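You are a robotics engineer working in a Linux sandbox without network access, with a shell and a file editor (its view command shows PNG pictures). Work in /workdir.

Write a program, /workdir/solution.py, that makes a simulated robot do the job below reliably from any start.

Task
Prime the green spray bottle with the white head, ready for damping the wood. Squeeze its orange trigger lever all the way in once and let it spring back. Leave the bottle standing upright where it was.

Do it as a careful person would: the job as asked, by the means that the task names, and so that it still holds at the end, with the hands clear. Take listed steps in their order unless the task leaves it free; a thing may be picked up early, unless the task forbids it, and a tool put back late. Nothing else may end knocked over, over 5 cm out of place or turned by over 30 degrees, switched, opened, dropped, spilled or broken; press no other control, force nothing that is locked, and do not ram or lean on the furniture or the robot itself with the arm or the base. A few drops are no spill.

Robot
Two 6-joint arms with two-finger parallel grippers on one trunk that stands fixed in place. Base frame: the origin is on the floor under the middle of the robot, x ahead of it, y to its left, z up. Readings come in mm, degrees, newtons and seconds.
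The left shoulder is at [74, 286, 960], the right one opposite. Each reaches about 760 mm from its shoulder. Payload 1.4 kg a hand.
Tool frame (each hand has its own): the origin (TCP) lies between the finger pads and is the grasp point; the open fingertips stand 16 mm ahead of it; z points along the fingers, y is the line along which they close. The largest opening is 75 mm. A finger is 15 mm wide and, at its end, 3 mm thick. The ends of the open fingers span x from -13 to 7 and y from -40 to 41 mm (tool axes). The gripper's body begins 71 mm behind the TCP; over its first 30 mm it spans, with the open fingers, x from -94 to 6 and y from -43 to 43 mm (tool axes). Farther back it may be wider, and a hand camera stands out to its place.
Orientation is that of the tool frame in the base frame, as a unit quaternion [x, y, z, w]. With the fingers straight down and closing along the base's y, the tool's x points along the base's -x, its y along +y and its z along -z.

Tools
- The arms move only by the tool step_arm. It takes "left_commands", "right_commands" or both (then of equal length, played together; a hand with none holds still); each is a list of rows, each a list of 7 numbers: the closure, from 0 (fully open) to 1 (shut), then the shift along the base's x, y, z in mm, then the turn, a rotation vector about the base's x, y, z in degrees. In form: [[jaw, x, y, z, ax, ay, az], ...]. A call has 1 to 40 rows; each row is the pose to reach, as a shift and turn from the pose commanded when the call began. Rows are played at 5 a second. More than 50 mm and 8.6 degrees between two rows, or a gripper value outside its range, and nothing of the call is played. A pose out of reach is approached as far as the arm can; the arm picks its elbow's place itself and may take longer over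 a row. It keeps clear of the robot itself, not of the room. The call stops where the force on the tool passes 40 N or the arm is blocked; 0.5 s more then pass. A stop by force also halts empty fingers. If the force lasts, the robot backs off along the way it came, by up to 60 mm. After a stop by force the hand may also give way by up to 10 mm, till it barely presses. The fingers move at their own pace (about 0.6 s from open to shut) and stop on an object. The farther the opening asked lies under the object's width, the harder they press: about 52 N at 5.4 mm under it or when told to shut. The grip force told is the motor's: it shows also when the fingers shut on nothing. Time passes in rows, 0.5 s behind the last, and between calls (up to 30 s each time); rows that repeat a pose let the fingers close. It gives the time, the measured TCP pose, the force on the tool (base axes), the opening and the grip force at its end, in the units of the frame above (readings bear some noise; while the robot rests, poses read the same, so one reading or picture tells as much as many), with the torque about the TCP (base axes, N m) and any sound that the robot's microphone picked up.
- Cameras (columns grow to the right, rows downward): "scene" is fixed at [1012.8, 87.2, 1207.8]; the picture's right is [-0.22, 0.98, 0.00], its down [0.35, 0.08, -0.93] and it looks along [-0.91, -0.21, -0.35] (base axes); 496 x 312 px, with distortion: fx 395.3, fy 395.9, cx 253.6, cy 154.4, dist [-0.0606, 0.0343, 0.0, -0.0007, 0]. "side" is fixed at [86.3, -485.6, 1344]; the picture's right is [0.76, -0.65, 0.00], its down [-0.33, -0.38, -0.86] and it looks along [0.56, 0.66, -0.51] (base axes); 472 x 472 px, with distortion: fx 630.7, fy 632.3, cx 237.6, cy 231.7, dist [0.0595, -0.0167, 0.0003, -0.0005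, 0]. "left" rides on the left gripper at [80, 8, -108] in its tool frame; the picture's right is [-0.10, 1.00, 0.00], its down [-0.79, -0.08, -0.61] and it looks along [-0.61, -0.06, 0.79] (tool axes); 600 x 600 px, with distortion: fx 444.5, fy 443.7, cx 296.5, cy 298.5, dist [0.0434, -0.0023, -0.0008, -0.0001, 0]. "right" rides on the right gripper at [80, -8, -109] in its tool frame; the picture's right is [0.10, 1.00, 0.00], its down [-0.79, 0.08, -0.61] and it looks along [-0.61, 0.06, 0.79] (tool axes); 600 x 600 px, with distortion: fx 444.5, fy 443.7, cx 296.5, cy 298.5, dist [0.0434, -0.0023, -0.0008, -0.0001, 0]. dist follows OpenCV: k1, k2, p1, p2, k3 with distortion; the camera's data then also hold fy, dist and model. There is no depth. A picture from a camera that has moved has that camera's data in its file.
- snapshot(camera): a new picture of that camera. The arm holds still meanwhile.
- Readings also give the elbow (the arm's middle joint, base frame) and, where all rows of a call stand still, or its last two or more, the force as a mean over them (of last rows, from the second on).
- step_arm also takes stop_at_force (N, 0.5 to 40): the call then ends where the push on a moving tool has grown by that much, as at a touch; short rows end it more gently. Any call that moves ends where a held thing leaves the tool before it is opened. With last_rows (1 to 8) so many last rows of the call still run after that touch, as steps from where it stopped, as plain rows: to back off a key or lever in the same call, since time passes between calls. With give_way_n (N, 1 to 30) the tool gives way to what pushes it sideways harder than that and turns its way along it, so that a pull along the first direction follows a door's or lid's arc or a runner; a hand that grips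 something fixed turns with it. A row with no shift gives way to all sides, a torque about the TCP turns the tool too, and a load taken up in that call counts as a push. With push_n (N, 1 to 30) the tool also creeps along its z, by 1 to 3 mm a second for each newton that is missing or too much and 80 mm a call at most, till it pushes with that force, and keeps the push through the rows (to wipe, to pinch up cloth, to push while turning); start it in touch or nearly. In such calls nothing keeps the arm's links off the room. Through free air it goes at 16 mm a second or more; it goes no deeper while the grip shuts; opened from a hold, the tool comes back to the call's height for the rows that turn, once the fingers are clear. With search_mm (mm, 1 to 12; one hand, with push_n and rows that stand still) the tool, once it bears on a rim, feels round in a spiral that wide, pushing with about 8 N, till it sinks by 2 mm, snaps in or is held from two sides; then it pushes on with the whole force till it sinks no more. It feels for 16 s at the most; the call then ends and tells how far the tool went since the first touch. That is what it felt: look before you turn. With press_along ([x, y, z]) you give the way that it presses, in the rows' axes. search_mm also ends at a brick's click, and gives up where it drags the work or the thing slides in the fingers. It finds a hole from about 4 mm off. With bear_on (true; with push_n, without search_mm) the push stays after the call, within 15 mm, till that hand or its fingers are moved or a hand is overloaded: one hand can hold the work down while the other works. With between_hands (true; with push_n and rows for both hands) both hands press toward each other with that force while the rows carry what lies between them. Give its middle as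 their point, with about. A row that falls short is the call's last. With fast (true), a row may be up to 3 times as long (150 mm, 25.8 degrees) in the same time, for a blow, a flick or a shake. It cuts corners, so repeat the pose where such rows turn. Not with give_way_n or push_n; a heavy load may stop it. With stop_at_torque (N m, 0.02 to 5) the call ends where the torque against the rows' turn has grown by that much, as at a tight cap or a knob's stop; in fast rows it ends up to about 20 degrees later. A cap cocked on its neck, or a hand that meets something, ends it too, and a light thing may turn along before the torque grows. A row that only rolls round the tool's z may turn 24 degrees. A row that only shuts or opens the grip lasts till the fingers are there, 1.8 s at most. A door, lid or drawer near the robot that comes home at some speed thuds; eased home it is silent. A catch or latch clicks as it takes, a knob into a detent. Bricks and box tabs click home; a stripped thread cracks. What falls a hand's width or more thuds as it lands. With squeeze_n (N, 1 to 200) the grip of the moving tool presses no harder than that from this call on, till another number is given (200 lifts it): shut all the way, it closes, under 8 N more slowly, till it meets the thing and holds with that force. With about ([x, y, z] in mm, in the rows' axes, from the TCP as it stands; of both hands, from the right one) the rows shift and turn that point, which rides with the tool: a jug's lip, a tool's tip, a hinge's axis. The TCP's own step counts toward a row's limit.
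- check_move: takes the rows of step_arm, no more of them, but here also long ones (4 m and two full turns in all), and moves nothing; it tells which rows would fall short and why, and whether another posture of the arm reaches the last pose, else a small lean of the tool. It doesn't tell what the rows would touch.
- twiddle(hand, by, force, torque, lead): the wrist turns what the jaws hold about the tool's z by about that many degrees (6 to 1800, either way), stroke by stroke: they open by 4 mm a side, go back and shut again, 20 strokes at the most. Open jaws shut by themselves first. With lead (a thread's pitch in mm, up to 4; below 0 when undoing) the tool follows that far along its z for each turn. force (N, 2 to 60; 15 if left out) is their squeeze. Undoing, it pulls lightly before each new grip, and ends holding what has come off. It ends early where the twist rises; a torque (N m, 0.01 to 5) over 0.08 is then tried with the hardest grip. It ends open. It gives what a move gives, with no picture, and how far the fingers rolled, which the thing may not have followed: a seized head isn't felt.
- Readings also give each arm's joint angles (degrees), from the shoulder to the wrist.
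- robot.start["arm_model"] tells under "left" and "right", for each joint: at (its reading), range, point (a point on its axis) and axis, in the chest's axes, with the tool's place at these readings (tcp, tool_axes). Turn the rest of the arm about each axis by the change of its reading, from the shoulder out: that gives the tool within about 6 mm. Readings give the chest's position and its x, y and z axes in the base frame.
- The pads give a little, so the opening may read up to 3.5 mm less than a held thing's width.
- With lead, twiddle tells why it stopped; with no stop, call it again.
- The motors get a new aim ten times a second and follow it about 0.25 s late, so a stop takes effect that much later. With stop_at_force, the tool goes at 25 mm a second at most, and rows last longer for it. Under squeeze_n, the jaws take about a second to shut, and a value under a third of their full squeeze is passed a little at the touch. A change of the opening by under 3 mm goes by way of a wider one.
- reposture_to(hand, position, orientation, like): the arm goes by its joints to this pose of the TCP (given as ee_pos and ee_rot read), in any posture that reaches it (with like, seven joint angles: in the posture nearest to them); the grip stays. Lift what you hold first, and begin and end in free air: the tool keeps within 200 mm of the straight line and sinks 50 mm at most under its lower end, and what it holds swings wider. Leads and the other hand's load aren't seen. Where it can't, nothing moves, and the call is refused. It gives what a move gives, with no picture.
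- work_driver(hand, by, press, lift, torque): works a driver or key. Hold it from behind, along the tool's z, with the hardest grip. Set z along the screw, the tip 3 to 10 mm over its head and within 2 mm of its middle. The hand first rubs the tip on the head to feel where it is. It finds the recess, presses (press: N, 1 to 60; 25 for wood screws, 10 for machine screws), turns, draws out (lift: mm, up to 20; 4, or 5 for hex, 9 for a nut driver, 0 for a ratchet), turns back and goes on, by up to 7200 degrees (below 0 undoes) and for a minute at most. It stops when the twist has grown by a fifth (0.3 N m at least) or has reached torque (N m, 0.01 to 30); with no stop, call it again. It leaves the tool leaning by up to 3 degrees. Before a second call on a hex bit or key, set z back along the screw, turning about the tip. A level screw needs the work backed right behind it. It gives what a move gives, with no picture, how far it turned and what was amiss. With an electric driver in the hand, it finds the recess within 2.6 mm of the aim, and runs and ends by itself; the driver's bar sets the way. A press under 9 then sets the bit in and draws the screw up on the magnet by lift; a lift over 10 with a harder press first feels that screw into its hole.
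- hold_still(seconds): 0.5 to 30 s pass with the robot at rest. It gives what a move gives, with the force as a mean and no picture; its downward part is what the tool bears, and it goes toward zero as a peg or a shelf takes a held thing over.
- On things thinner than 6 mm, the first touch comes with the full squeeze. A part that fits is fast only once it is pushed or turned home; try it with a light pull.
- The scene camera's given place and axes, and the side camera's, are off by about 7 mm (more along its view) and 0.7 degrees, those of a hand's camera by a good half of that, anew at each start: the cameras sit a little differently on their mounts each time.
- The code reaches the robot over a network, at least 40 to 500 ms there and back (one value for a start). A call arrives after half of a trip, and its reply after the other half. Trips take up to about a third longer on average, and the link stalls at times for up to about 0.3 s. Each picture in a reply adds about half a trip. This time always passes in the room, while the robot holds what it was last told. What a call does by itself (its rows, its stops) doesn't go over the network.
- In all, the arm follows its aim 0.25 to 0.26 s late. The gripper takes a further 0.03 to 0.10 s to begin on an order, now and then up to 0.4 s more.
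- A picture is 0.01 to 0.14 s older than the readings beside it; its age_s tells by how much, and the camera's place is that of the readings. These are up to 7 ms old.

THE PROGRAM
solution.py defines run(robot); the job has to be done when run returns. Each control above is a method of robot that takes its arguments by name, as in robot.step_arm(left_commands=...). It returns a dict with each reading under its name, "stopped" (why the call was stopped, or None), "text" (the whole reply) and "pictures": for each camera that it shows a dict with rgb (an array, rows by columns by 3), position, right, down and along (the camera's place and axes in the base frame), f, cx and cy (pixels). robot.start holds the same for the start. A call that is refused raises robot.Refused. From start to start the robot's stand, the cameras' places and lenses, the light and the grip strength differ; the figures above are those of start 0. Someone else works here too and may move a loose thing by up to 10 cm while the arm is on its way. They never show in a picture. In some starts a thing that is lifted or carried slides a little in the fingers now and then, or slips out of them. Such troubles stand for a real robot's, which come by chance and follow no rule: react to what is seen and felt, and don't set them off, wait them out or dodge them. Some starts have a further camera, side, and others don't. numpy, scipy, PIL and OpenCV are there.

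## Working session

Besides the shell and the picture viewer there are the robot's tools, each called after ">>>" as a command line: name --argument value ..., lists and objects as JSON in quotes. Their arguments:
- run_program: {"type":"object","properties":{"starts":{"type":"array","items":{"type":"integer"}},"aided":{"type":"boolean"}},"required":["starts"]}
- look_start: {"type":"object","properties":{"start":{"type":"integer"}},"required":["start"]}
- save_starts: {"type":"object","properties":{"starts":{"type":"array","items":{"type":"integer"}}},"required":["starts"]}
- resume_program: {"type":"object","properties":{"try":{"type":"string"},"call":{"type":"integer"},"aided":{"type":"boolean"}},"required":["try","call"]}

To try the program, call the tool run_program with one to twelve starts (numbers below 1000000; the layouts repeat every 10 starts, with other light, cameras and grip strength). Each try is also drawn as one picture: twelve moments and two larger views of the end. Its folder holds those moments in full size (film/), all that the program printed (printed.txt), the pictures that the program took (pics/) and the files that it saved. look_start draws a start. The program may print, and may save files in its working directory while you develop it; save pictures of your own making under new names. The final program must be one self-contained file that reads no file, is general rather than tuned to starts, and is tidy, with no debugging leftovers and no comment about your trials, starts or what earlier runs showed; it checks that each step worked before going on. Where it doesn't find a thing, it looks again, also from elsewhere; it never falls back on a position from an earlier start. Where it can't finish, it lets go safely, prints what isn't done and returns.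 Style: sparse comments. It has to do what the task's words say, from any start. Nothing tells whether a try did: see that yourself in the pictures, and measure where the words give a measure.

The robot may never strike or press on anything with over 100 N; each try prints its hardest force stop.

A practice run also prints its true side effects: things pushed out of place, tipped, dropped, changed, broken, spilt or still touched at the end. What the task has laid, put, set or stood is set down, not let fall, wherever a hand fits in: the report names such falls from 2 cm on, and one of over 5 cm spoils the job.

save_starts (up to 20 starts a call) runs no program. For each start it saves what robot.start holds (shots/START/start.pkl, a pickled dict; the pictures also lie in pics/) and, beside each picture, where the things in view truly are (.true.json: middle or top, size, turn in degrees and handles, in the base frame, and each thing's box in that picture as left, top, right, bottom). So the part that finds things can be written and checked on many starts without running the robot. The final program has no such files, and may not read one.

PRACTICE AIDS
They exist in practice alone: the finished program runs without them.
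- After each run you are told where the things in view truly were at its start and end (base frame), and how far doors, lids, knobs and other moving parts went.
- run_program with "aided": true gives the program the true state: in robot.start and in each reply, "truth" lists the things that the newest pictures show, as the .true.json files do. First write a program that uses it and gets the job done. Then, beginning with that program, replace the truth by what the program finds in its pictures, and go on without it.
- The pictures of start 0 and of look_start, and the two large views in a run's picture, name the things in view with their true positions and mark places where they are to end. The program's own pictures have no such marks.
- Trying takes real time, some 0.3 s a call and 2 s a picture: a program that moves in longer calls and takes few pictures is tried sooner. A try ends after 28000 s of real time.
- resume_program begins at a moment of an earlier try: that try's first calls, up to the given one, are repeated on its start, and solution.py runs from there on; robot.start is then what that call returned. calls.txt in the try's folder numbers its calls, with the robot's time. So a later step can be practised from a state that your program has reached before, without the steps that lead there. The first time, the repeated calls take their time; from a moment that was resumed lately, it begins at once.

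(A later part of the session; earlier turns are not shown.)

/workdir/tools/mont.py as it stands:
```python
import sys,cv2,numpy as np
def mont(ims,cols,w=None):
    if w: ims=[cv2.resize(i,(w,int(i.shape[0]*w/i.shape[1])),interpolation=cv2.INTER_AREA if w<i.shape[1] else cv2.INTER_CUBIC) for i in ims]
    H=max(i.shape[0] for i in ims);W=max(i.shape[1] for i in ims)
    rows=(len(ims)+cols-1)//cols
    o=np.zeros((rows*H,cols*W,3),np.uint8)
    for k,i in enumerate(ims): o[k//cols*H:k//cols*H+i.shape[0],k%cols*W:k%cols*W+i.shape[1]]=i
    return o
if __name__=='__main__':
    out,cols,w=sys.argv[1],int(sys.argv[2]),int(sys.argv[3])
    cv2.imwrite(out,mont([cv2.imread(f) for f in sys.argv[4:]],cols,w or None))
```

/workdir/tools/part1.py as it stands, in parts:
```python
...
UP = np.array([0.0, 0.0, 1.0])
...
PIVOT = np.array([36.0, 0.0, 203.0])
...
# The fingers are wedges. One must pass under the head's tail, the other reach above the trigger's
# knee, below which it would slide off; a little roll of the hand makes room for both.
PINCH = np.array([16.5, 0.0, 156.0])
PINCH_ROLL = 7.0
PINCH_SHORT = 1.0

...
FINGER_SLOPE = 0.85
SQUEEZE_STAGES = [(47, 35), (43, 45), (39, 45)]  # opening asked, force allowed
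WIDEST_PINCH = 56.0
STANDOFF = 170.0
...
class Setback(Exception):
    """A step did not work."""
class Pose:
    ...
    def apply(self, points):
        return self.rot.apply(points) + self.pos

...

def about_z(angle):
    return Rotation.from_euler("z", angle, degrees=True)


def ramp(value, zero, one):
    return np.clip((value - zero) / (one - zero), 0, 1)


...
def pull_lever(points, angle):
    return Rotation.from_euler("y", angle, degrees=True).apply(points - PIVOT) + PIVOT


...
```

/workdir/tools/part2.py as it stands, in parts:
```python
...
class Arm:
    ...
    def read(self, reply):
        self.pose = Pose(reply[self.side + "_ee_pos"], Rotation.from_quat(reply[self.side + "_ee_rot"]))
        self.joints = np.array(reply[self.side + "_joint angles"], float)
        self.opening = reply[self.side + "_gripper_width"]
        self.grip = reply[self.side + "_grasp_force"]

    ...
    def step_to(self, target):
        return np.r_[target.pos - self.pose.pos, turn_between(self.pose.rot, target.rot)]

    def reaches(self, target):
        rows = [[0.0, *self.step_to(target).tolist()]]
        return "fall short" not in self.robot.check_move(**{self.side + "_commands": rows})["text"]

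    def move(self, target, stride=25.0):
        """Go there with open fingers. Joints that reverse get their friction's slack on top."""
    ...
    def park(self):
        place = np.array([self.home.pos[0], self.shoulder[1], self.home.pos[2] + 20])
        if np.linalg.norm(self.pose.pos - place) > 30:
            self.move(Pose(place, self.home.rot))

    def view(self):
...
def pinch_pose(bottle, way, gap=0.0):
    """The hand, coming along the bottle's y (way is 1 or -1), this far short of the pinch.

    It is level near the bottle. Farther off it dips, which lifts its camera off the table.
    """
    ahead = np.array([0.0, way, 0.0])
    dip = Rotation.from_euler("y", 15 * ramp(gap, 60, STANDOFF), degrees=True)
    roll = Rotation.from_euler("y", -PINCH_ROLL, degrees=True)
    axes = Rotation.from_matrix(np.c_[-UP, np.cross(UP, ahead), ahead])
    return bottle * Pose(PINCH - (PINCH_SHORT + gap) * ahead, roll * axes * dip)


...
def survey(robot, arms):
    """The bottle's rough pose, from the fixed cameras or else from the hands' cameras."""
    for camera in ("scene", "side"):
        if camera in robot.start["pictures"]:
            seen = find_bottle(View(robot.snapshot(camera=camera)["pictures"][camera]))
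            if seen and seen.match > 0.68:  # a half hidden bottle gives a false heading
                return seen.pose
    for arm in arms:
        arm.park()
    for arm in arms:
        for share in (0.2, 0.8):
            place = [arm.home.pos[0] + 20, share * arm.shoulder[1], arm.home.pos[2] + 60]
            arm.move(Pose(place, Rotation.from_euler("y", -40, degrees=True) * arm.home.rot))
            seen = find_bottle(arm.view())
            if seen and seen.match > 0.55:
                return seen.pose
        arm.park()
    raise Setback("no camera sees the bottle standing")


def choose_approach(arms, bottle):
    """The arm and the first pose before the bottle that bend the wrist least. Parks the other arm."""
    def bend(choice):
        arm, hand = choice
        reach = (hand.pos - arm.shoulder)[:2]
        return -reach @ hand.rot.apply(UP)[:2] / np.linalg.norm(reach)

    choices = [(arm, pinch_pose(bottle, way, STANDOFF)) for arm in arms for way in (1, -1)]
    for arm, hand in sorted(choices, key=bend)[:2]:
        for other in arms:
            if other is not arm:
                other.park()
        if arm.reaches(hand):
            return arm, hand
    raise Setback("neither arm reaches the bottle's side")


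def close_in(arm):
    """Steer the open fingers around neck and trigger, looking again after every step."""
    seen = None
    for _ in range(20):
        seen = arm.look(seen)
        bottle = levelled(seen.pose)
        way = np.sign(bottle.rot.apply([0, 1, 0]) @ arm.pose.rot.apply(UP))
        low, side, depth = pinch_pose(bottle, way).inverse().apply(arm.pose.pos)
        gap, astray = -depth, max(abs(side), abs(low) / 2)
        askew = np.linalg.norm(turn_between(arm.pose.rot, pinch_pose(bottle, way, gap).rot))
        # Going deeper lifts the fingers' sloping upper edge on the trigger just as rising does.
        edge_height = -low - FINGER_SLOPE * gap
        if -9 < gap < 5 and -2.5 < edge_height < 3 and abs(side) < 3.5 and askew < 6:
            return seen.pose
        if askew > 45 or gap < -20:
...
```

View /tmp/m.png

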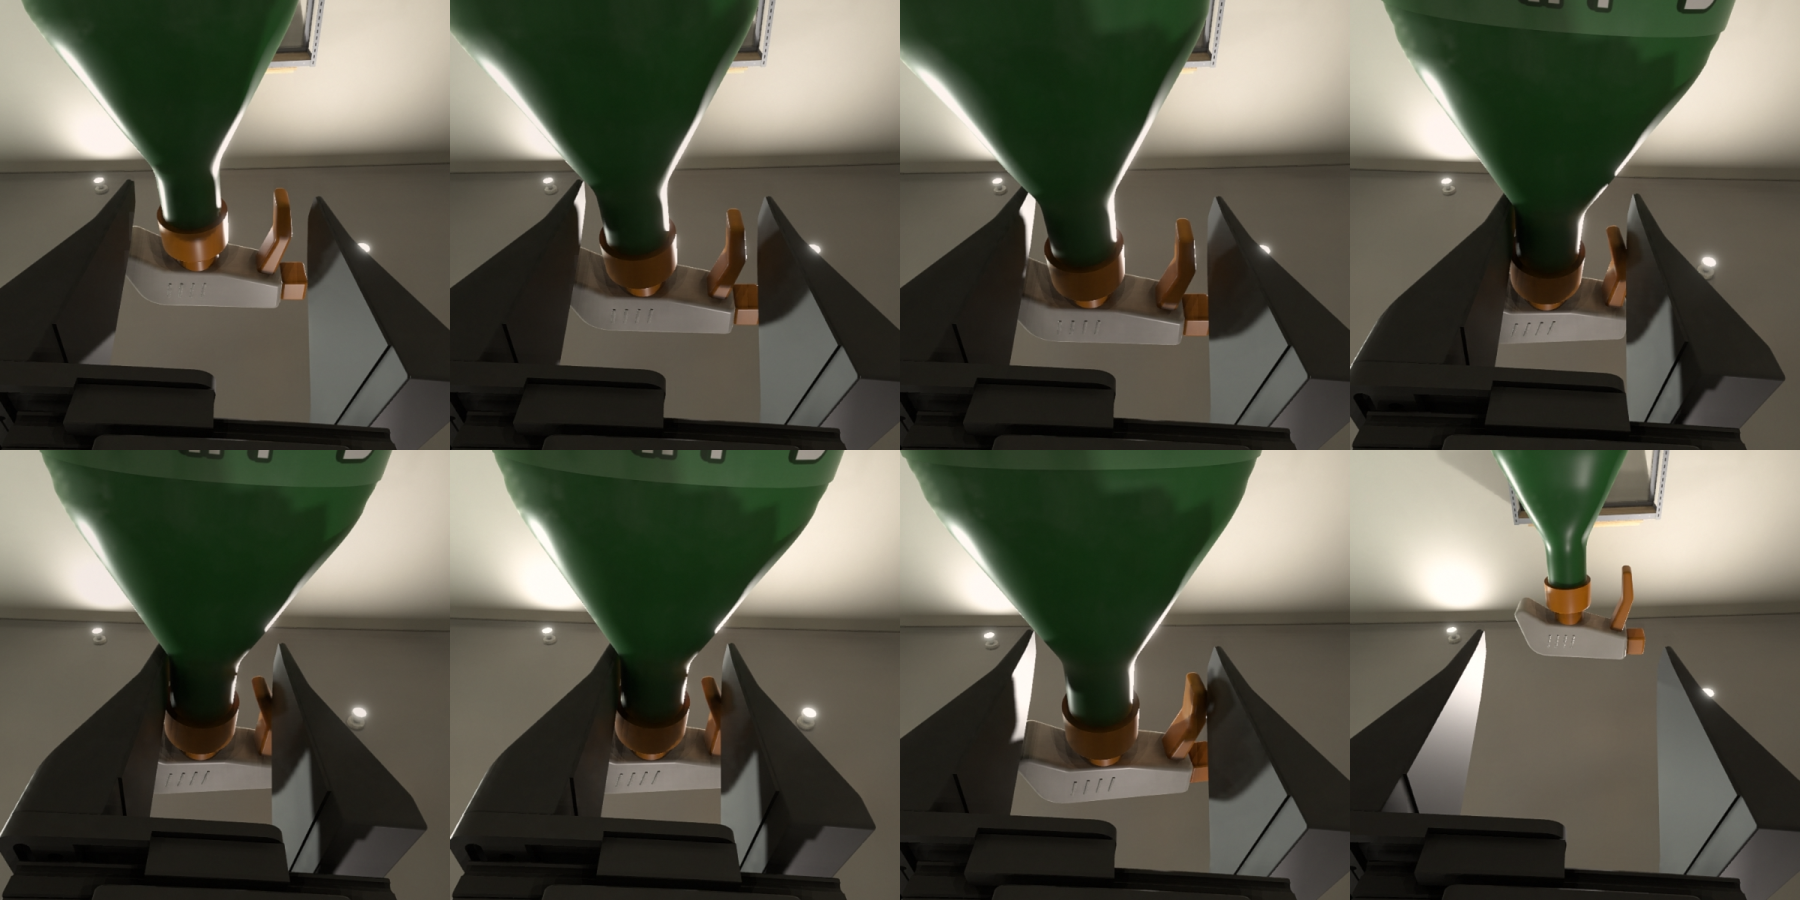

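View /workdir/runs/014_start22/film.png

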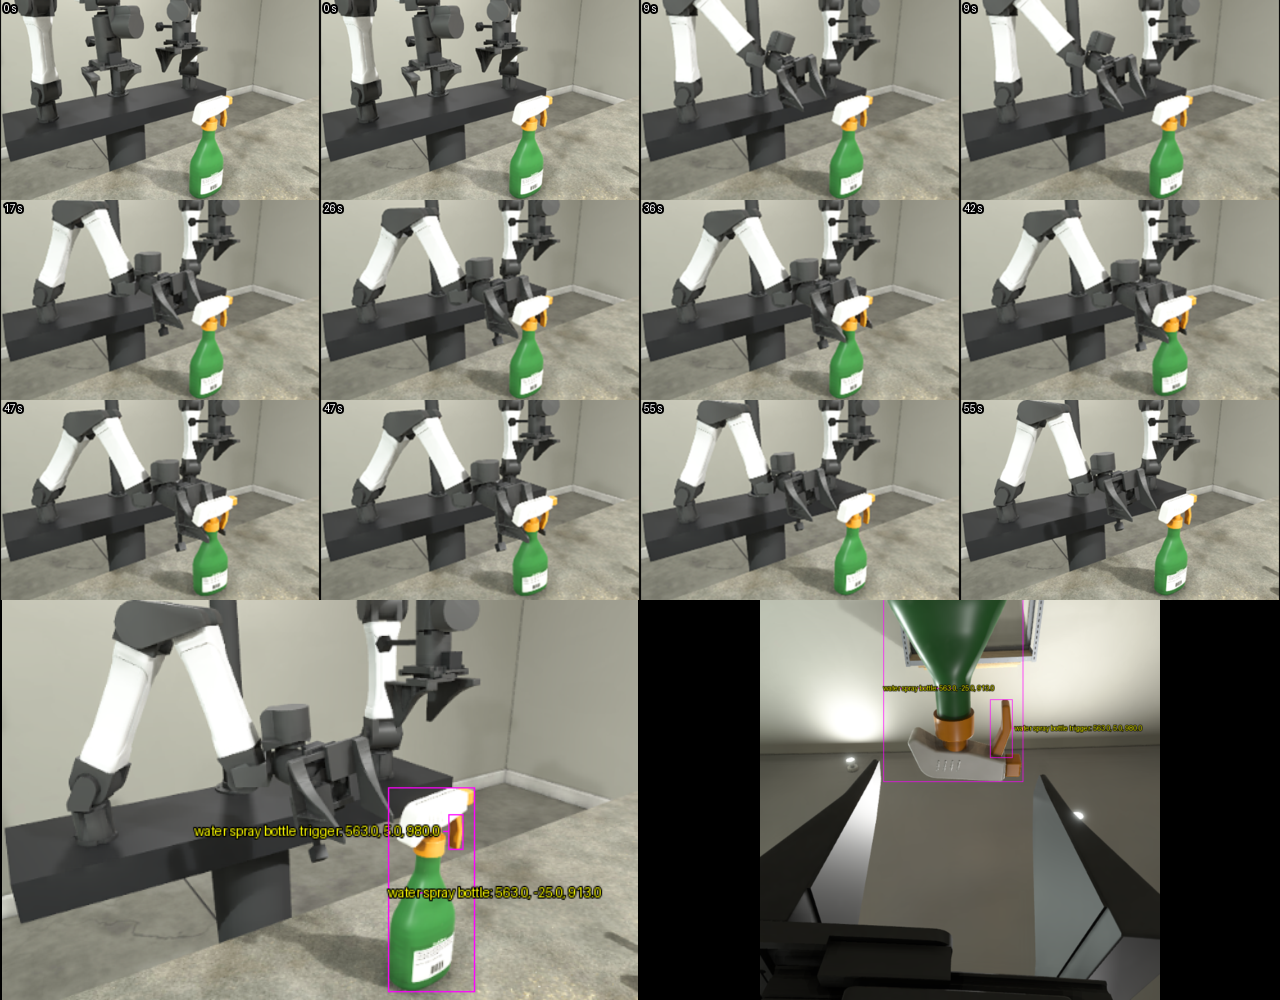

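```bash
cd /workdir && python - <<'E'
p=open('tools/part1.py').read()
p=p.replace('''knee, below which it would slide off; a little roll of the hand makes room for both.
PINCH = np.array([16.5, 0.0, 156.0])
PINCH_ROLL = 7.0
''','''knee, below which it would slide off; coming in on a slight slant makes room for both.
PINCH = np.array([14.5, 0.0, 156.0])
PINCH_SLANT = 5.0
''')
open('tools/part1.py','w').write(p)
p=open('tools/part2.py').read()
p=p.replace('''    ahead = np.array([0.0, way, 0.0])
''','''    ahead = about_z(way * PINCH_SLANT).apply([0, way, 0])
''')
p=p.replace('''    roll = Rotation.from_euler("y", -PINCH_ROLL, degrees=True)
''','')
p=p.replace('roll * axes * dip','axes * dip')
p=p.replace('''        place = np.array([self.home.pos[0], self.shoulder[1], self.home.pos[2] + 20])
        if np.linalg.norm(self.pose.pos - place) > 30:
            self.move(Pose(place, self.home.rot))
''','''        place = np.array([self.home.pos[0] + 20, self.shoulder[1], self.home.pos[2] + 20])
        if np.linalg.norm(self.pose.pos - place) > 30:
            self.move(Pose(place, about_y(-15) * self.home.rot))
''')
p=p.replace('Rotation.from_euler("y", -40, degrees=True)','about_y(-40)').replace('Rotation.from_euler("y", 15 * ramp(gap, 60, STANDOFF), degrees=True)','about_y(15 * ramp(gap, 60, STANDOFF))')
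open('tools/part2.py','w').write(p)
p=open('tools/part1.py').read()
p=p.replace('''def about_z(angle):''','''def about_y(angle):
    return Rotation.from_euler("y", angle, degrees=True)


def about_z(angle):''')
p=p.replace('Rotation.from_euler("y", angle, degrees=True).apply(points - PIVOT)','about_y(angle).apply(points - PIVOT)')
open('tools/part1.py','w').write(p)
E
cat tools/part1.py tools/part2.py tools/dev.py > solution.py; python -c "import solution"; rm -f log.txt
cat > tools/pin.sh <<'E'
for d in runs/$1_*; do echo == $d; grep -v mount $d/log.txt | grep -B4 -A100 -m1 jaws | cut -c1-150 | awk '/move/{print $1,$2,$3,$4,$5,$6;next}{print}'; done
E
```

```text
(no output)
```

>>> run_program --starts '[7,12,3,20,22]'

```text
start 7: the program ran to its end; ended at 83 s after 30 calls; force stops 0; side effects: none; picture: runs/015_start7/film.png
truly, at the start (base frame, mm): water spray bottle trigger middle [665.0, -11.0, 980.0], turned to -0.0 degrees (shut 0.0, open 20.0); water spray bottle middle [665.0, -42.0, 912.0], turned -90.0 degrees
truly, at the end (base frame, mm): water spray bottle trigger middle [666.0, 0.0, 980.0], turned to -0.0 degrees (shut 0.0, open 20.0); water spray bottle middle [666.0, -31.0, 912.0], turned -91.0 degrees; right long clamp screw handle middle [906.0, -127.0, 852.0], turned to -0.0 degrees (shut -3024.0, open 1080.0); left long clamp screw handle middle [901.0, 182.0, 852.0], turned to 0.0 degrees (shut -3888.0, open 216.0)
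truly, parts that move: water spray bottle trigger turns from 0 (shut) to 20 (open) degrees: -0 at the start, -0 to 20 on the way, -0 at the end; right long clamp screw handle turns from -3024 (shut) to 1080 (open) degrees: -0 at the start, -0 to -0 on the way, -0 at the end; left long clamp screw handle turns from -3888 (shut) to 216 (open) degrees: 0 at the start, 0 to 0 on the way, 0 at the end; right long clamp clutch tab turns from 0 (shut) to 9 (open) degrees: -0 at the start, -0 to -0 on the way, -0 at the end; right long clamp sliding jaw slides from 68 (shut) to 1000 (open) mm: 871.4 at the start, 871.4 to 871.4 on the way, 871.4 at the end; left long clamp clutch tab turns from 0 (shut) to 9 (open) degrees: -0 at the start, -0 to -0 on the way, -0 at the end; left long clamp sliding jaw slides from 68 (shut) to 1000 (open) mm: 876.5 at the start, 876.5 to 876.5 on the way, 876.5 at the end; left long clamp swivel pad slides from -27 (shut) to 2 (open) mm: 0 at the start, 0 to 0 on the way, 0 at the end
Done: the trigger went all the way in once and sprang back; the bottle stands.

start 12: the program ran to its end; ended at 66 s after 24 calls; force stops 0; side effects: none; picture: runs/015_start12/film.png
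truly, at the start (base frame, mm): water spray bottle trigger middle [565.0, -11.0, 980.0], turned to -0.0 degrees (shut 0.0, open 20.0); water spray bottle middle [565.0, -42.0, 912.0], turned -90.0 degrees
truly, at the end (base frame, mm): water spray bottle trigger middle [565.0, -2.0, 980.0], turned to -0.0 degrees (shut 0.0, open 20.0); water spray bottle middle [565.0, -33.0, 912.0], turned -90.0 degrees; right long clamp screw handle middle [806.0, -127.0, 852.0], turned to -0.0 degrees (shut -3024.0, open 1080.0); left long clamp screw handle middle [801.0, 182.0, 852.0], turned to 0.0 degrees (shut -3888.0, open 216.0)
truly, parts that move: water spray bottle trigger turns from 0 (shut) to 20 (open) degrees: -0 at the start, -0 to 20 on the way, -0 at the end; right long clamp screw handle turns from -3024 (shut) to 1080 (open) degrees: -0 at the start, -0 to -0 on the way, -0 at the end; left long clamp screw handle turns from -3888 (shut) to 216 (open) degrees: 0 at the start, 0 to 0 on the way, 0 at the end; right long clamp clutch tab turns from 0 (shut) to 9 (open) degrees: -0 at the start, -0 to -0 on the way, -0 at the end; right long clamp sliding jaw slides from 68 (shut) to 1000 (open) mm: 871.4 at the start, 871.4 to 871.4 on the way, 871.4 at the end; right long clamp swivel pad slides from -21 (shut) to 8 (open) mm: -0 at the start, -0 to -0 on the way, -0 at the end; left long clamp sliding jaw slides from 68 (shut) to 1000 (open) mm: 876.5 at the start, 876.5 to 876.5 on the way, 876.5 at the end; left long clamp swivel pad slides from -27 (shut) to 2 (open) mm: 0 at the start, 0 to 0 on the way, 0 at the end
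Done: the trigger went all the way in once and sprang back; the bottle stands.

start 3: the program ran to its end; ended at 54 s after 21 calls; force stops 0; side effects: none; picture: runs/015_start3/film.png
truly, at the start (base frame, mm): water spray bottle trigger middle [565.0, -61.0, 980.0], turned to -0.0 degrees (shut 0.0, open 20.0); water spray bottle middle [565.0, -92.0, 912.0], turned -90.0 degrees
truly, at the end (base frame, mm): water spray bottle trigger middle [565.0, -58.0, 980.0], turned to -0.0 degrees (shut 0.0, open 20.0); water spray bottle middle [565.0, -89.0, 912.0], turned -90.0 degrees; left long clamp screw handle middle [801.0, 132.0, 852.0], turned to 0.0 degrees (shut -3888.0, open 216.0)
truly, parts that move: water spray bottle trigger turns from 0 (shut) to 20 (open) degrees: -0 at the start, -0 to 20 on the way, -0 at the end; right long clamp screw handle turns from -3024 (shut) to 1080 (open) degrees: -0 at the start, -0 to -0 on the way, -0 at the end; left long clamp screw handle turns from -3888 (shut) to 216 (open) degrees: 0 at the start, 0 to 0 on the way, 0 at the end; right long clamp clutch tab turns from 0 (shut) to 9 (open) degrees: -0 at the start, -0 to -0 on the way, -0 at the end; right long clamp sliding jaw slides from 68 (shut) to 1000 (open) mm: 871.4 at the start, 871.4 to 871.4 on the way, 871.4 at the end; right long clamp swivel pad slides from -21 (shut) to 8 (open) mm: -0 at the start, -0 to -0 on the way, -0 at the end; left long clamp sliding jaw slides from 68 (shut) to 1000 (open) mm: 876.5 at the start, 876.5 to 876.5 on the way, 876.5 at the end; near cross clamp sliding jaw slides from 68 (shut) to 1000 (open) mm: 458.2 at the start, 458.2 to 458.2 on the way, 458.2 at the end
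Done: the trigger went all the way in once and sprang back; the bottle stands.

start 20: the program ran to its end; ended at 59 s after 23 calls; force stops 0; side effects: none; picture: runs/015_start20/film.png
truly, at the start (base frame, mm): water spray bottle trigger middle [565.0, -61.0, 980.0], turned to -0.0 degrees (shut 0.0, open 20.0); water spray bottle middle [565.0, -92.0, 912.0], turned -90.0 degrees
truly, at the end (base frame, mm): water spray bottle trigger middle [565.0, -55.0, 980.0], turned to -0.0 degrees (shut 0.0, open 20.0); water spray bottle middle [565.0, -85.0, 912.0], turned -90.0 degrees; left long clamp screw handle middle [801.0, 132.0, 852.0], turned to 0.0 degrees (shut -3888.0, open 216.0)
truly, parts that move: water spray bottle trigger turns from 0 (shut) to 20 (open) degrees: -0 at the start, -0 to 20 on the way, -0 at the end; left long clamp screw handle turns from -3888 (shut) to 216 (open) degrees: 0 at the start, 0 to 0 on the way, 0 at the end; right long clamp clutch tab turns from 0 (shut) to 9 (open) degrees: -0 at the start, -0 to -0 on the way, -0 at the end; right long clamp sliding jaw slides from 68 (shut) to 1000 (open) mm: 871.4 at the start, 871.4 to 871.4 on the way, 871.4 at the end; left long clamp clutch tab turns from 0 (shut) to 9 (open) degrees: -0 at the start, -0 to -0 on the way, -0 at the end; left long clamp sliding jaw slides from 68 (shut) to 1000 (open) mm: 876.5 at the start, 876.5 to 876.5 on the way, 876.5 at the end; left long clamp swivel pad slides from -27 (shut) to 2 (open) mm: 0 at the start, 0 to 0 on the way, 0 at the end
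Done: the trigger went all the way in once and sprang back; the bottle stands.

start 22: the program ran to its end; ended at 63 s after 28 calls; force stops 0; side effects: none; picture: runs/015_start22/film.png
truly, at the start (base frame, mm): water spray bottle trigger middle [565.0, -11.0, 980.0], turned to -0.0 degrees (shut 0.0, open 20.0); water spray bottle middle [565.0, -42.0, 912.0], turned -90.0 degrees
truly, at the end (base frame, mm): water spray bottle trigger middle [566.0, -1.0, 980.0], turned to -0.0 degrees (shut 0.0, open 20.0); water spray bottle middle [566.0, -32.0, 912.0], turned -91.0 degrees; right long clamp screw handle middle [806.0, -127.0, 852.0], turned to -0.0 degrees (shut -3024.0, open 1080.0); battery pack middle [675.0, -456.0, 826.0], turned -90.0 degrees
truly, parts that move: water spray bottle trigger turns from 0 (shut) to 20 (open) degrees: -0 at the start, -0 to 20 on the way, -0 at the end; right long clamp screw handle turns from -3024 (shut) to 1080 (open) degrees: -0 at the start, -0 to -0 on the way, -0 at the end; left long clamp screw handle turns from -3888 (shut) to 216 (open) degrees: 0 at the start, 0 to 0 on the way, 0 at the end; right long clamp sliding jaw slides from 68 (shut) to 1000 (open) mm: 871.4 at the start, 871.4 to 871.4 on the way, 871.4 at the end; left long clamp sliding jaw slides from 68 (shut) to 1000 (open) mm: 876.5 at the start, 876.5 to 876.5 on the way, 876.5 at the end
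Done: the trigger went all the way in once and sprang back; the bottle stands.
```

```bash
cd /workdir && sh tools/pin.sh 015; head -qn1 runs/015_*/log.txt
```

```text
== runs/015_start12
move left [559.9 -30.2 945.5] err
look gap 12.9 up -0.8 side 0.7 edge -11.7 askew [ 0.6 -0.1  1.1] match 0.63 [573.  -48.3 965.3] [87.6 -2.9  3.2]
move left [573.1 -32.1 945.3] err
look gap -0.0 up -0.7 side 1.1 edge -0.7 askew [ 2.3 -0.1  0.9] match 0.67 [573.3 -48.5 965.5] [87.8 -4.3  1.6]
   jaws [573.7 -34.9 944.2] 51.1 29.9 None
lever 21.9
   jaws [575.3 -30.1 943. ] 75.1 0.0 None
lever None
move left [443.6 -18.5 942.3] err
look gap 127.2 up -4.8 side -4.5 edge -112.9 askew [ 0.9  0.4 -1. ] match 0.75 [571.5 -42.3 965.9] [89.4 -1.4  3.1]
lever -0.1
== runs/015_start20
move right [568. -86.1 935.1] err
look gap 11.5 up -1.0 side -1.6 edge -10.7 askew [-0.6  0.2  0.4] match 0.79 [ 579.9 -101.1  955.8] [87.6  2.2  1.2]
move right [581.4 -84.7 934.7] err
look gap -1.6 up -1.7 side 1.1 edge -0.4 askew [-0.5  0.2 -0.3] match 0.66 [ 580.2 -100.7  956.1] [88.1  2.9  1.2]
   jaws [582.3 -87.7 932.1] 50.2 25.7 None
lever 20.6
   jaws [582.5 -84.1 931.6] 74.9 0.1 None
lever -0.7
move right [450.6 -68.4 933.1] err
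look gap 128.2 up 1.2 side -0.9 edge -107.8 askew [ 1.1  0.1 -1.2] match 0.78 [578.8 -95.8 952. ] [88.9  1.  -0.1]
== runs/015_start22
move left [564.8 -33.1 944.5] err
look gap 8.4 up -1.3 side -0.2 edge -8.4 askew [ 2.2 -0.1  0.3] match 0.75 [573.7 -48.6 965.7] [88.2 -3.6  0.1]
move left [575.3 -33.1 944.7] err
look gap -2.0 up -1.6 side 1.0 edge 0.1 askew [ 2.  -0.1  0.3] match 0.65 [573.7 -48.6 966.2] [88.1 -2.8  0.2]
   jaws [575.4 -35.8 943.6] 50.9 33.6 None
lever None
   jaws [575.5 -35.8 943.6] 50.9 34.6 None
lever None
   jaws [575.5 -35.9 943.6] 50.9 34.7 None
lever 20.7
   jaws [577.3 -30.8 941.6] 75.0 0.0 None
lever None
move left [445.7 -18.8 942.5] err
look gap 125.5 up -1.9 side -7.4 edge -108.6 askew [0.5 0.4 0.1] match 0.79 [571.7 -41.8 963.7] [88.1 -0.1  2.1]
lever 0.1
== runs/015_start3
move right [544.1 -82.7 959.5] err
look gap 16.7 up 1.4 side 1.4 edge -12.7 askew [ 0.2 -0.1 -1.2] match 0.75 [561.7 -99.9 978.3] [90.3 -0.8 -0.6]
move right [558.7 -85. 959.9] err
look gap 2.2 up 2.3 side -0.1 edge 0.5 askew [-0.6 -0.1  0.7] match 0.69 [561.5 -99.8 977.5] [88.5 -3.3 -0. ]
   jaws [560.1 -88.3 958.2] 51.4 33.5 None
lever 21.5
   jaws [559.7 -85.3 956.7] 74.6 0.0 None
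lever -0.2
move right [430.1 -71.7 959. ]
look gap 129.0 up 1.1 side 2.4 edge -108.5 askew [-0.1  0.  -2.4] match 0.81 [560.2 -95.7 978. ] [91.8 -2.2 -0.2]
== runs/015_start7
move left [666.3 -29.7 957. ]
look gap 1.7 up -2.1 side 0.8 edge -3.6 askew [-0.1  0.  -0.6] match 0.69 [667.9 -44.3 979.8] [86.  -3.3 -3. ]
move left [670. -31.7 957.4] err
look gap -2.1 up -1.3 side -0.9 edge 0.4 askew [-0.5 -0.4 -1.3] match 0.67 [668.3 -44.1 979.3] [86.7 -2.7 -2.8]
   jaws [670.6 -33.5 955. ] 50.8 27.8 None
lever 21.4
   jaws [671.9 -28.9 953.4] 74.7 0.2 None
lever None
move left [541.8 -13.1 949.7] err
look gap 124.5 up -9.1 side -2.2 edge -114.9 askew [ 0.   0.5 -0.3] match 0.73 [664.9 -44.7 980. ] [85.4 -4.9 -3.5]
lever 0.3
   move right [ 307.3 -300.4 1018. ] err [ 0.7 -0.4  1.5] [-0.5 -0.  -0.2] [  0.   -8.9   0.  103.3  70.7  90.2   0. ]
   move left [ 290.8  300.5 1018.2] err [0.4 0.3 0.4] [ 0.1 -0.1  0.4] [  0.  -12.9   0.  106.6  70.9  90.1   0. ]
   move right [ 306.7 -302.2 1015.9] err [-0.9 -2.1 -0.1] [-0.2 -0.2 -0.5] [  0.4  -8.9   0.  103.9  70.4  91.3   0.4]
   move left [ 292.2  302.4 1017.8] err [1.2 2.5 0.5] [ 0.3 -0.1  0.1] [ -0.4 -12.7   0.  106.5  70.7  90.   -0.8]
   move right [ 273.5 -302.6 1036.1] err [-0.3 -2.6 -1. ] [-0.2  0.3 -0.3] [ -0.6 -15.5   0.  104.3  76.   90.   -0.5]
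```

```bash
cd /workdir && cat runs/015_start7/log.txt | cut -c1-170; f=(); for s in 7 12; do f+=($(ls runs/015_start$s/pics/*_left.png | tail -n 5 | head -n 4)); done;  f+=($(ls runs/015_start20/pics/*_right.png | tail -n 4)); python tools/mont.py /tmp/m.png 4 450 ${f[@]}
```

```text
   move right [ 273.5 -302.6 1036.1] err [-0.3 -2.6 -1. ] [-0.2  0.3 -0.3] [ -0.6 -15.5   0.  104.3  76.   90.   -0.5]
   move left [502.7 -25.3 959.3] err [ 2.9 -5.   3.5] [-0.7 -0.7 -0.4] [ 46.4  26.7   0.  107.9 -26.4 128.5  12. ]
mount [ 2.   0.3 -2.5  0.2  0.1 -0.2] 0.6
look gap 165.2 up 5.0 side -1.4 edge -135.4 askew [ 5.4 14.1 -1.2] match 0.83 [668.  -53.8 976.3] [89.3  1.3 -4.3]
   move left [556.9 -28.1 957.4] err [4.3 1.2 2.9] [-0.2 -0.1  0.3] [ 42.3  36.    0.  101.8 -39.2 126.    9.6]
look gap 111.7 up 0.1 side -2.0 edge -94.8 askew [-0.   7.4  0.4] match 0.77 [668.8 -51.9 978.7] [88.6 -1.5 -3.7]
   move left [604.4 -32.3 960.1] err [-2.4 -0.6  2.7] [-0.2 -0.1  0.3] [ 39.4  45.5   0.   92.5 -48.2 123.3   3.8]
look gap 63.5 up 1.3 side -7.0 edge -52.7 askew [-1.2  0.2  3. ] match 0.64 [668.3 -49.2 979.4] [85.9 -4.2 -2.9]
   move left [634.2 -31.3 957.6] err [ 0.5 -1.3 -1. ] [ 0.1  0.  -0. ] [ 36.5  49.4   0.   85.7 -45.3 117.4   2.4]
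look gap 33.0 up -0.9 side -4.0 edge -29.0 askew [0.2 0.  0.9] match 0.67 [667.2 -46.7 979.1] [84.9 -4.1 -3.1]
   move left [634.5 -26.  950.8] err [-0.4  1.3 -7.5] [ 0.   0.5 -0.1] [ 35.6  49.2   0.   87.3 -46.3 115.5   2.8]
look gap 33.8 up -8.9 side 1.3 edge -37.6 askew [ 0.5  0.4 -0.2] match 0.60 [667.4 -46.1 980.7] [85.1 -4.6 -3.5]
   move left [634.3 -28.1 958.8] err [-0.  -1.4 -0.9] [0.4 0.4 0. ] [ 35.9  48.6   0.   86.5 -45.  116.    2.9]
look gap 32.8 up -1.2 side 2.0 edge -29.1 askew [ 0.5  0.4 -0.2] match 0.60 [666.2 -49.  981.1] [85.3 -4.5 -3.6]
   move left [649.8 -30.9 967.5] err [0.1 1.8 7.3] [-0.5 -0.8  0.3] [ 35.2  50.7   0.   81.1 -42.7 115.5   2.8]
look gap 18.3 up 8.3 side -2.2 edge -7.3 askew [-0.1 -0.4  0.7] match 0.59 [667.9 -46.  980. ] [84.6 -4.8 -3.5]
   move left [666.8 -31.8 963.1] err [0.9 0.1 1.9] [-0.1 -0.2 -0.1] [ 34.2  54.4   0.   75.3 -40.7 114.5   2.8]
look gap 1.2 up 4.5 side -1.4 edge 3.5 askew [-0.5 -0.5 -0.2] match 0.55 [668.2 -44.4 979.2] [85.5 -3.8 -3.1]
   move left [666.3 -29.7 957. ] err [ 0.4  0.6 -3.5] [0.4 0.5 0.1] [ 34.1  54.6   0.   75.9 -40.8 114.4   2.8]
look gap 1.7 up -2.1 side 0.8 edge -3.6 askew [-0.1  0.  -0.6] match 0.69 [667.9 -44.3 979.8] [86.  -3.3 -3. ]
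   move left [670.  -31.7 957.4] err [-0.3 -0.6  0.3] [-0.4 -0.5  0. ] [ 34.   55.5   0.   74.4 -40.8 114.4   2.8]
look gap -2.1 up -1.3 side -0.9 edge 0.4 askew [-0.5 -0.4 -1.3] match 0.67 [668.3 -44.1 979.3] [86.7 -2.7 -2.8]
   jaws [670.6 -33.5 955. ] 50.8 27.8 None
lever 21.4
   jaws [671.9 -28.9 953.4] 74.7 0.2 None
lever None
   move left [541.8 -13.1 949.7] err [-1.8 -4.9 -4.4] [-0.1 -0.1 -0.7] [ 41.5  35.8   0.  113.3 -58.8 121.6   3.3]
look gap 124.5 up -9.1 side -2.2 edge -114.9 askew [ 0.   0.5 -0.3] match 0.73 [664.9 -44.7 980. ] [85.4 -4.9 -3.5]
lever 0.3
```

View /tmp/m.png

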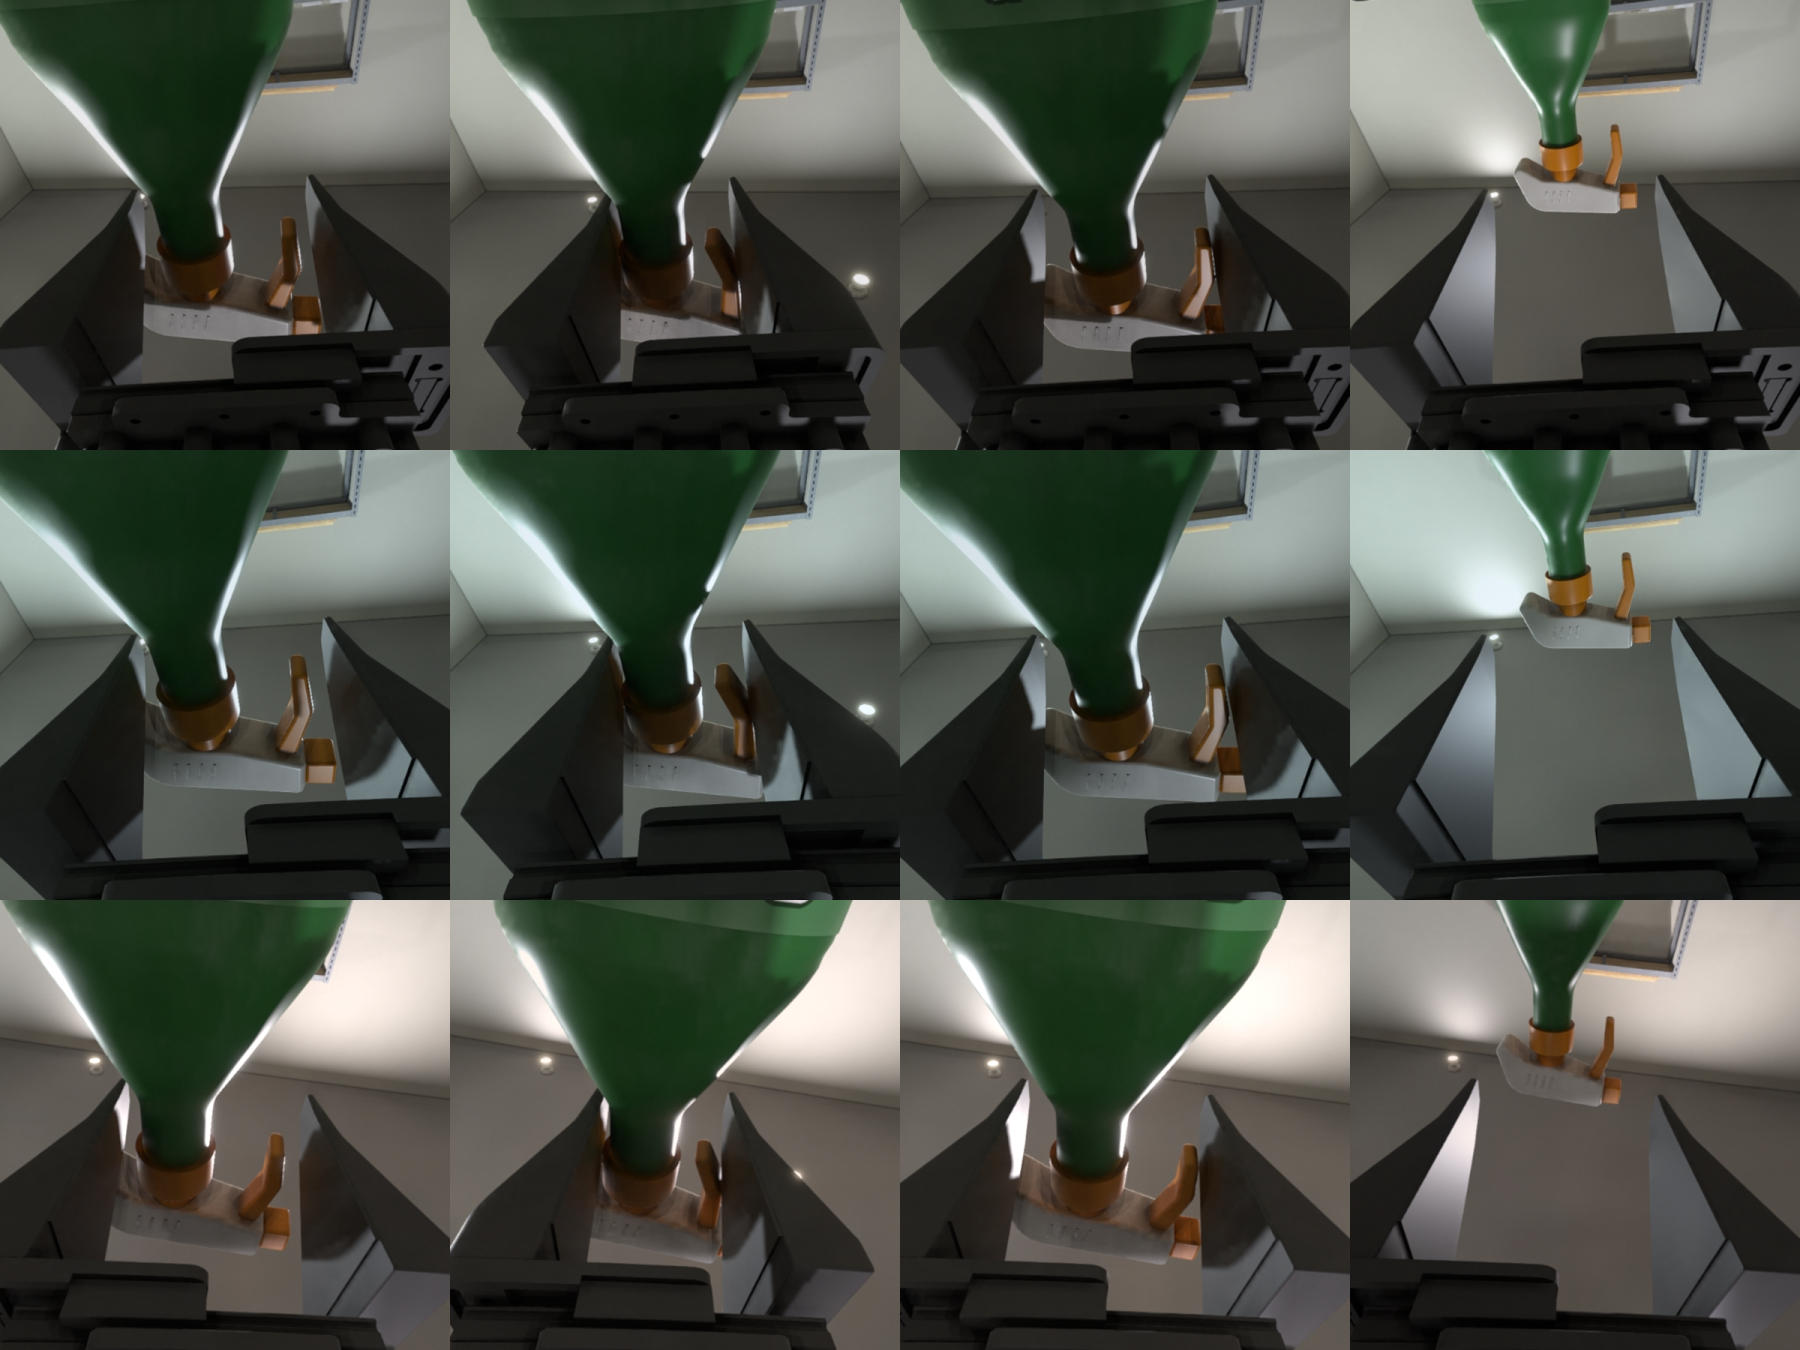

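```bash
cd /workdir && python - <<'E'
p=open('tools/part1.py').read()
p=p.replace('[(47, 35), (43, 45), (39, 45)]','[(47, 28), (43, 40), (39, 40)]')
open('tools/part1.py','w').write(p)
p=open('tools/part2.py').read()
p=p.replace('''    def reaches(self, target):
        rows = [[0.0, *self.step_to(target).tolist()]]
''','''    def reaches(self, *targets):
        rows = [[0.0, *self.step_to(target).tolist()] for target in targets]
''')
a=p.index('def choose_approach(');b=p.index('def close_in(')
p=p[:a]+'''def way_in(bottle, direction):
    return 1 if bottle.rot.apply([0, 1, 0]) @ direction > 0 else -1


def choose_approach(arms, bottle):
    """The nearer arm that reaches the bottle's side, and its first pose there. Parks the other arm."""
    near, far = sorted(arms, key=lambda arm: np.linalg.norm(bottle.pos - arm.shoulder))
    for arm, other in ((near, far), (far, near)):
        other.park()
        way = way_in(bottle, bottle.pos - arm.shoulder)
        hand = pinch_pose(bottle, way, STANDOFF)
        if arm.reaches(hand, pinch_pose(bottle, way, 15)):
            return arm, hand
    raise Setback("neither arm reaches the bottle's side")


'''+p[b:]
p=p.replace("way = np.sign(bottle.rot.apply([0, 1, 0]) @ arm.pose.rot.apply(UP))","way = way_in(bottle, arm.pose.rot.apply(UP))")
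open('tools/part2.py','w').write(p)
E
(cat tools/part1.py tools/part2.py tools/dev.py; echo 'PINCH[2] -= 6') > solution.py; python -c "import solution"; rm -f log.txt
```

```text
(no output)
```

>>> run_program --starts '[7,22,3]'

```text
start 7: the program ran to its end; ended at 56 s after 25 calls; force stops 0; side effects: none; picture: runs/016_start7/film.png
truly, at the start (base frame, mm): water spray bottle trigger middle [665.0, -11.0, 980.0], turned to -0.0 degrees (shut 0.0, open 20.0); water spray bottle middle [665.0, -42.0, 912.0], turned -90.0 degrees
truly, at the end (base frame, mm): water spray bottle trigger middle [659.0, -4.0, 980.0], turned to -0.0 degrees (shut 0.0, open 20.0); water spray bottle middle [663.0, -35.0, 912.0], turned -84.0 degrees; right long clamp screw handle middle [906.0, -127.0, 852.0], turned to -0.0 degrees (shut -3024.0, open 1080.0); left long clamp screw handle middle [901.0, 182.0, 852.0], turned to 0.0 degrees (shut -3888.0, open 216.0)
truly, parts that move: water spray bottle trigger turns from 0 (shut) to 20 (open) degrees: -0 at the start, -0 to 20 on the way, -0 at the end; right long clamp screw handle turns from -3024 (shut) to 1080 (open) degrees: -0 at the start, -0 to -0 on the way, -0 at the end; left long clamp screw handle turns from -3888 (shut) to 216 (open) degrees: 0 at the start, 0 to 0 on the way, 0 at the end; right long clamp clutch tab turns from 0 (shut) to 9 (open) degrees: -0 at the start, -0 to -0 on the way, -0 at the end; right long clamp sliding jaw slides from 68 (shut) to 1000 (open) mm: 871.4 at the start, 871.4 to 871.4 on the way, 871.4 at the end; left long clamp clutch tab turns from 0 (shut) to 9 (open) degrees: -0 at the start, -0 to -0 on the way, -0 at the end; left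 long clamp sliding jaw slides from 68 (shut) to 1000 (open) mm: 876.5 at the start, 876.5 to 876.5 on the way, 876.5 at the end; left long clamp swivel pad slides from -27 (shut) to 2 (open) mm: 0 at the start, 0 to 0 on the way, 0 at the end
Done: the trigger went all the way in once and sprang back; the bottle stands.

start 22: the program ran to its end; ended at 55 s after 23 calls; force stops 0; side effects: none; picture: runs/016_start22/film.png
truly, at the start (base frame, mm): water spray bottle trigger middle [565.0, -11.0, 980.0], turned to -0.0 degrees (shut 0.0, open 20.0); water spray bottle middle [565.0, -42.0, 912.0], turned -90.0 degrees
truly, at the end (base frame, mm): water spray bottle trigger middle [566.0, -8.0, 980.0], turned to -0.0 degrees (shut 0.0, open 20.0); water spray bottle middle [566.0, -39.0, 912.0], turned -90.0 degrees
truly, parts that move: water spray bottle trigger turns from 0 (shut) to 20 (open) degrees: -0 at the start, -0 to 20 on the way, -0 at the end; right long clamp screw handle turns from -3024 (shut) to 1080 (open) degrees: -0 at the start, -0 to -0 on the way, -0 at the end; left long clamp screw handle turns from -3888 (shut) to 216 (open) degrees: 0 at the start, 0 to 0 on the way, 0 at the end; right long clamp clutch tab turns from 0 (shut) to 9 (open) degrees: -0 at the start, -0 to -0 on the way, -0 at the end; right long clamp swivel pad slides from -21 (shut) to 8 (open) mm: -0 at the start, -0 to -0 on the way, -0 at the end
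Done: the trigger went all the way in once and sprang back; the bottle stands.

start 3: the program ran to its end; ended at 54 s after 21 calls; force stops 0; side effects: none; picture: runs/016_start3/film.png
truly, at the start (base frame, mm): water spray bottle trigger middle [565.0, -61.0, 980.0], turned to -0.0 degrees (shut 0.0, open 20.0); water spray bottle middle [565.0, -92.0, 912.0], turned -90.0 degrees
truly, at the end (base frame, mm): water spray bottle trigger middle [566.0, -56.0, 980.0], turned to -0.0 degrees (shut 0.0, open 20.0); water spray bottle middle [566.0, -86.0, 912.0], turned -91.0 degrees; left long clamp screw handle middle [801.0, 132.0, 852.0], turned to 0.0 degrees (shut -3888.0, open 216.0)
truly, parts that move: water spray bottle trigger turns from 0 (shut) to 20 (open) degrees: -0 at the start, -0 to 20 on the way, -0 at the end; right long clamp screw handle turns from -3024 (shut) to 1080 (open) degrees: -0 at the start, -0 to -0 on the way, -0 at the end; left long clamp screw handle turns from -3888 (shut) to 216 (open) degrees: 0 at the start, 0 to 0 on the way, 0 at the end; right long clamp clutch tab turns from 0 (shut) to 9 (open) degrees: -0 at the start, -0 to -0 on the way, -0 at the end; right long clamp sliding jaw slides from 68 (shut) to 1000 (open) mm: 871.4 at the start, 871.4 to 871.4 on the way, 871.4 at the end; right long clamp swivel pad slides from -21 (shut) to 8 (open) mm: -0 at the start, -0 to -0 on the way, -0 at the end; left long clamp sliding jaw slides from 68 (shut) to 1000 (open) mm: 876.5 at the start, 876.5 to 876.5 on the way, 876.5 at the end; near cross clamp sliding jaw slides from 68 (shut) to 1000 (open) mm: 458.2 at the start, 458.2 to 458.2 on the way, 458.2 at the end
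Done: the trigger went all the way in once and sprang back; the bottle stands.
```

```bash
cd /workdir && sh tools/pin.sh 016; (cat tools/part1.py tools/part2.py tools/dev.py; echo 'PINCH[2] += 6') > solution.py
```

```text
== runs/016_start22
move right [565.4 -36. 934.1] err
look gap 7.3 up -1.4 side -1.3 edge -7.6 askew [-0.  -0.1 -1.4] match 0.72 [573.3 -48.5 962.3] [87.9  2.6 -3.5]
move right [574.9 -34.5 934.2] err
look gap -1.6 up -2.0 side 0.9 edge -0.6 askew [-0.1 -0.  -1.6] match 0.71 [573.8 -48.  963.1] [88.2  2.6 -3.6]
   jaws [575.4 -38.2 933.3] 49.0 16.9 None
lever 20.7
   jaws [576.4 -35.4 932.5] 75.1 0.1 None
lever -0.0
move right [445.3 -16.3 928.4] err
look gap 127.6 up -3.6 side 1.1 edge -112.1 askew [-0.3  0.3  0.1] match 0.79 [571.7 -48.1 959.8] [86.8 -1.1 -4.1]
== runs/016_start3
move right [543.8 -82.5 953.9] err
look gap 17.1 up 2.1 side 0.5 edge -12.4 askew [-0.6  0.4  0.4] match 0.83 [561.3 -99.7 977.8] [88.3 -3.6  0. ]
move right [558.4 -85.2 953.6] err
look gap 2.4 up 2.1 side -0.5 edge 0.1 askew [-0.5  0.4  0.1] match 0.77 [561.4 -99.6 977.4] [88.5 -2.9 -0. ]
   jaws [560.1 -91.3 952.7] 48.6 16.8 None
lever 21.2
   jaws [560.  -84.6 950. ] 74.9 0.1 None
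lever -0.1
move right [430.4 -70.8 953.4] err
look gap 129.9 up 1.1 side -0.8 edge -109.3 askew [ 0.1  0.2 -2.5] match 0.80 [561.4 -92.7 978.4] [91.4 -0.7 -0.2]
== runs/016_start7
move right [637.6 -31.8 961.2] err
look gap 15.3 up 1.1 side 0.7 edge -11.9 askew [ 0.6 -0.3 -1. ] match 0.62 [653.9 -50.4 984.6] [90.3 -2.3  4.8]
move right [651.5 -33.5 960.6] err
look gap 1.8 up 1.0 side 0.1 edge -0.6 askew [ 0.4 -0.2 -0.3] match 0.68 [654.2 -50.5 984.3] [89.7 -2.9  4.8]
   jaws [651.7 -36.3 957.6] 47.9 8.4 None
lever 15.5
   jaws [651.9 -38.3 957. ] 47.0 7.3 stopped in row 2 (right hand): the held thing left the tool; the commanded pose is now the measured one
lever 20.7
   jaws [652.1 -41.1 956.5] 40.5 11.3 None
lever 21.4
   jaws [651.3 -36.  954.8] 74.4 0.4 None
lever -0.5
move right [521.1 -23.4 960.2] err
look gap 126.4 up -4.8 side 3.9 edge -112.2 askew [-1.5  0.5 -7.3] match 0.66 [650.4 -42.1 988.2] [96.  -3.2  5.5]
```

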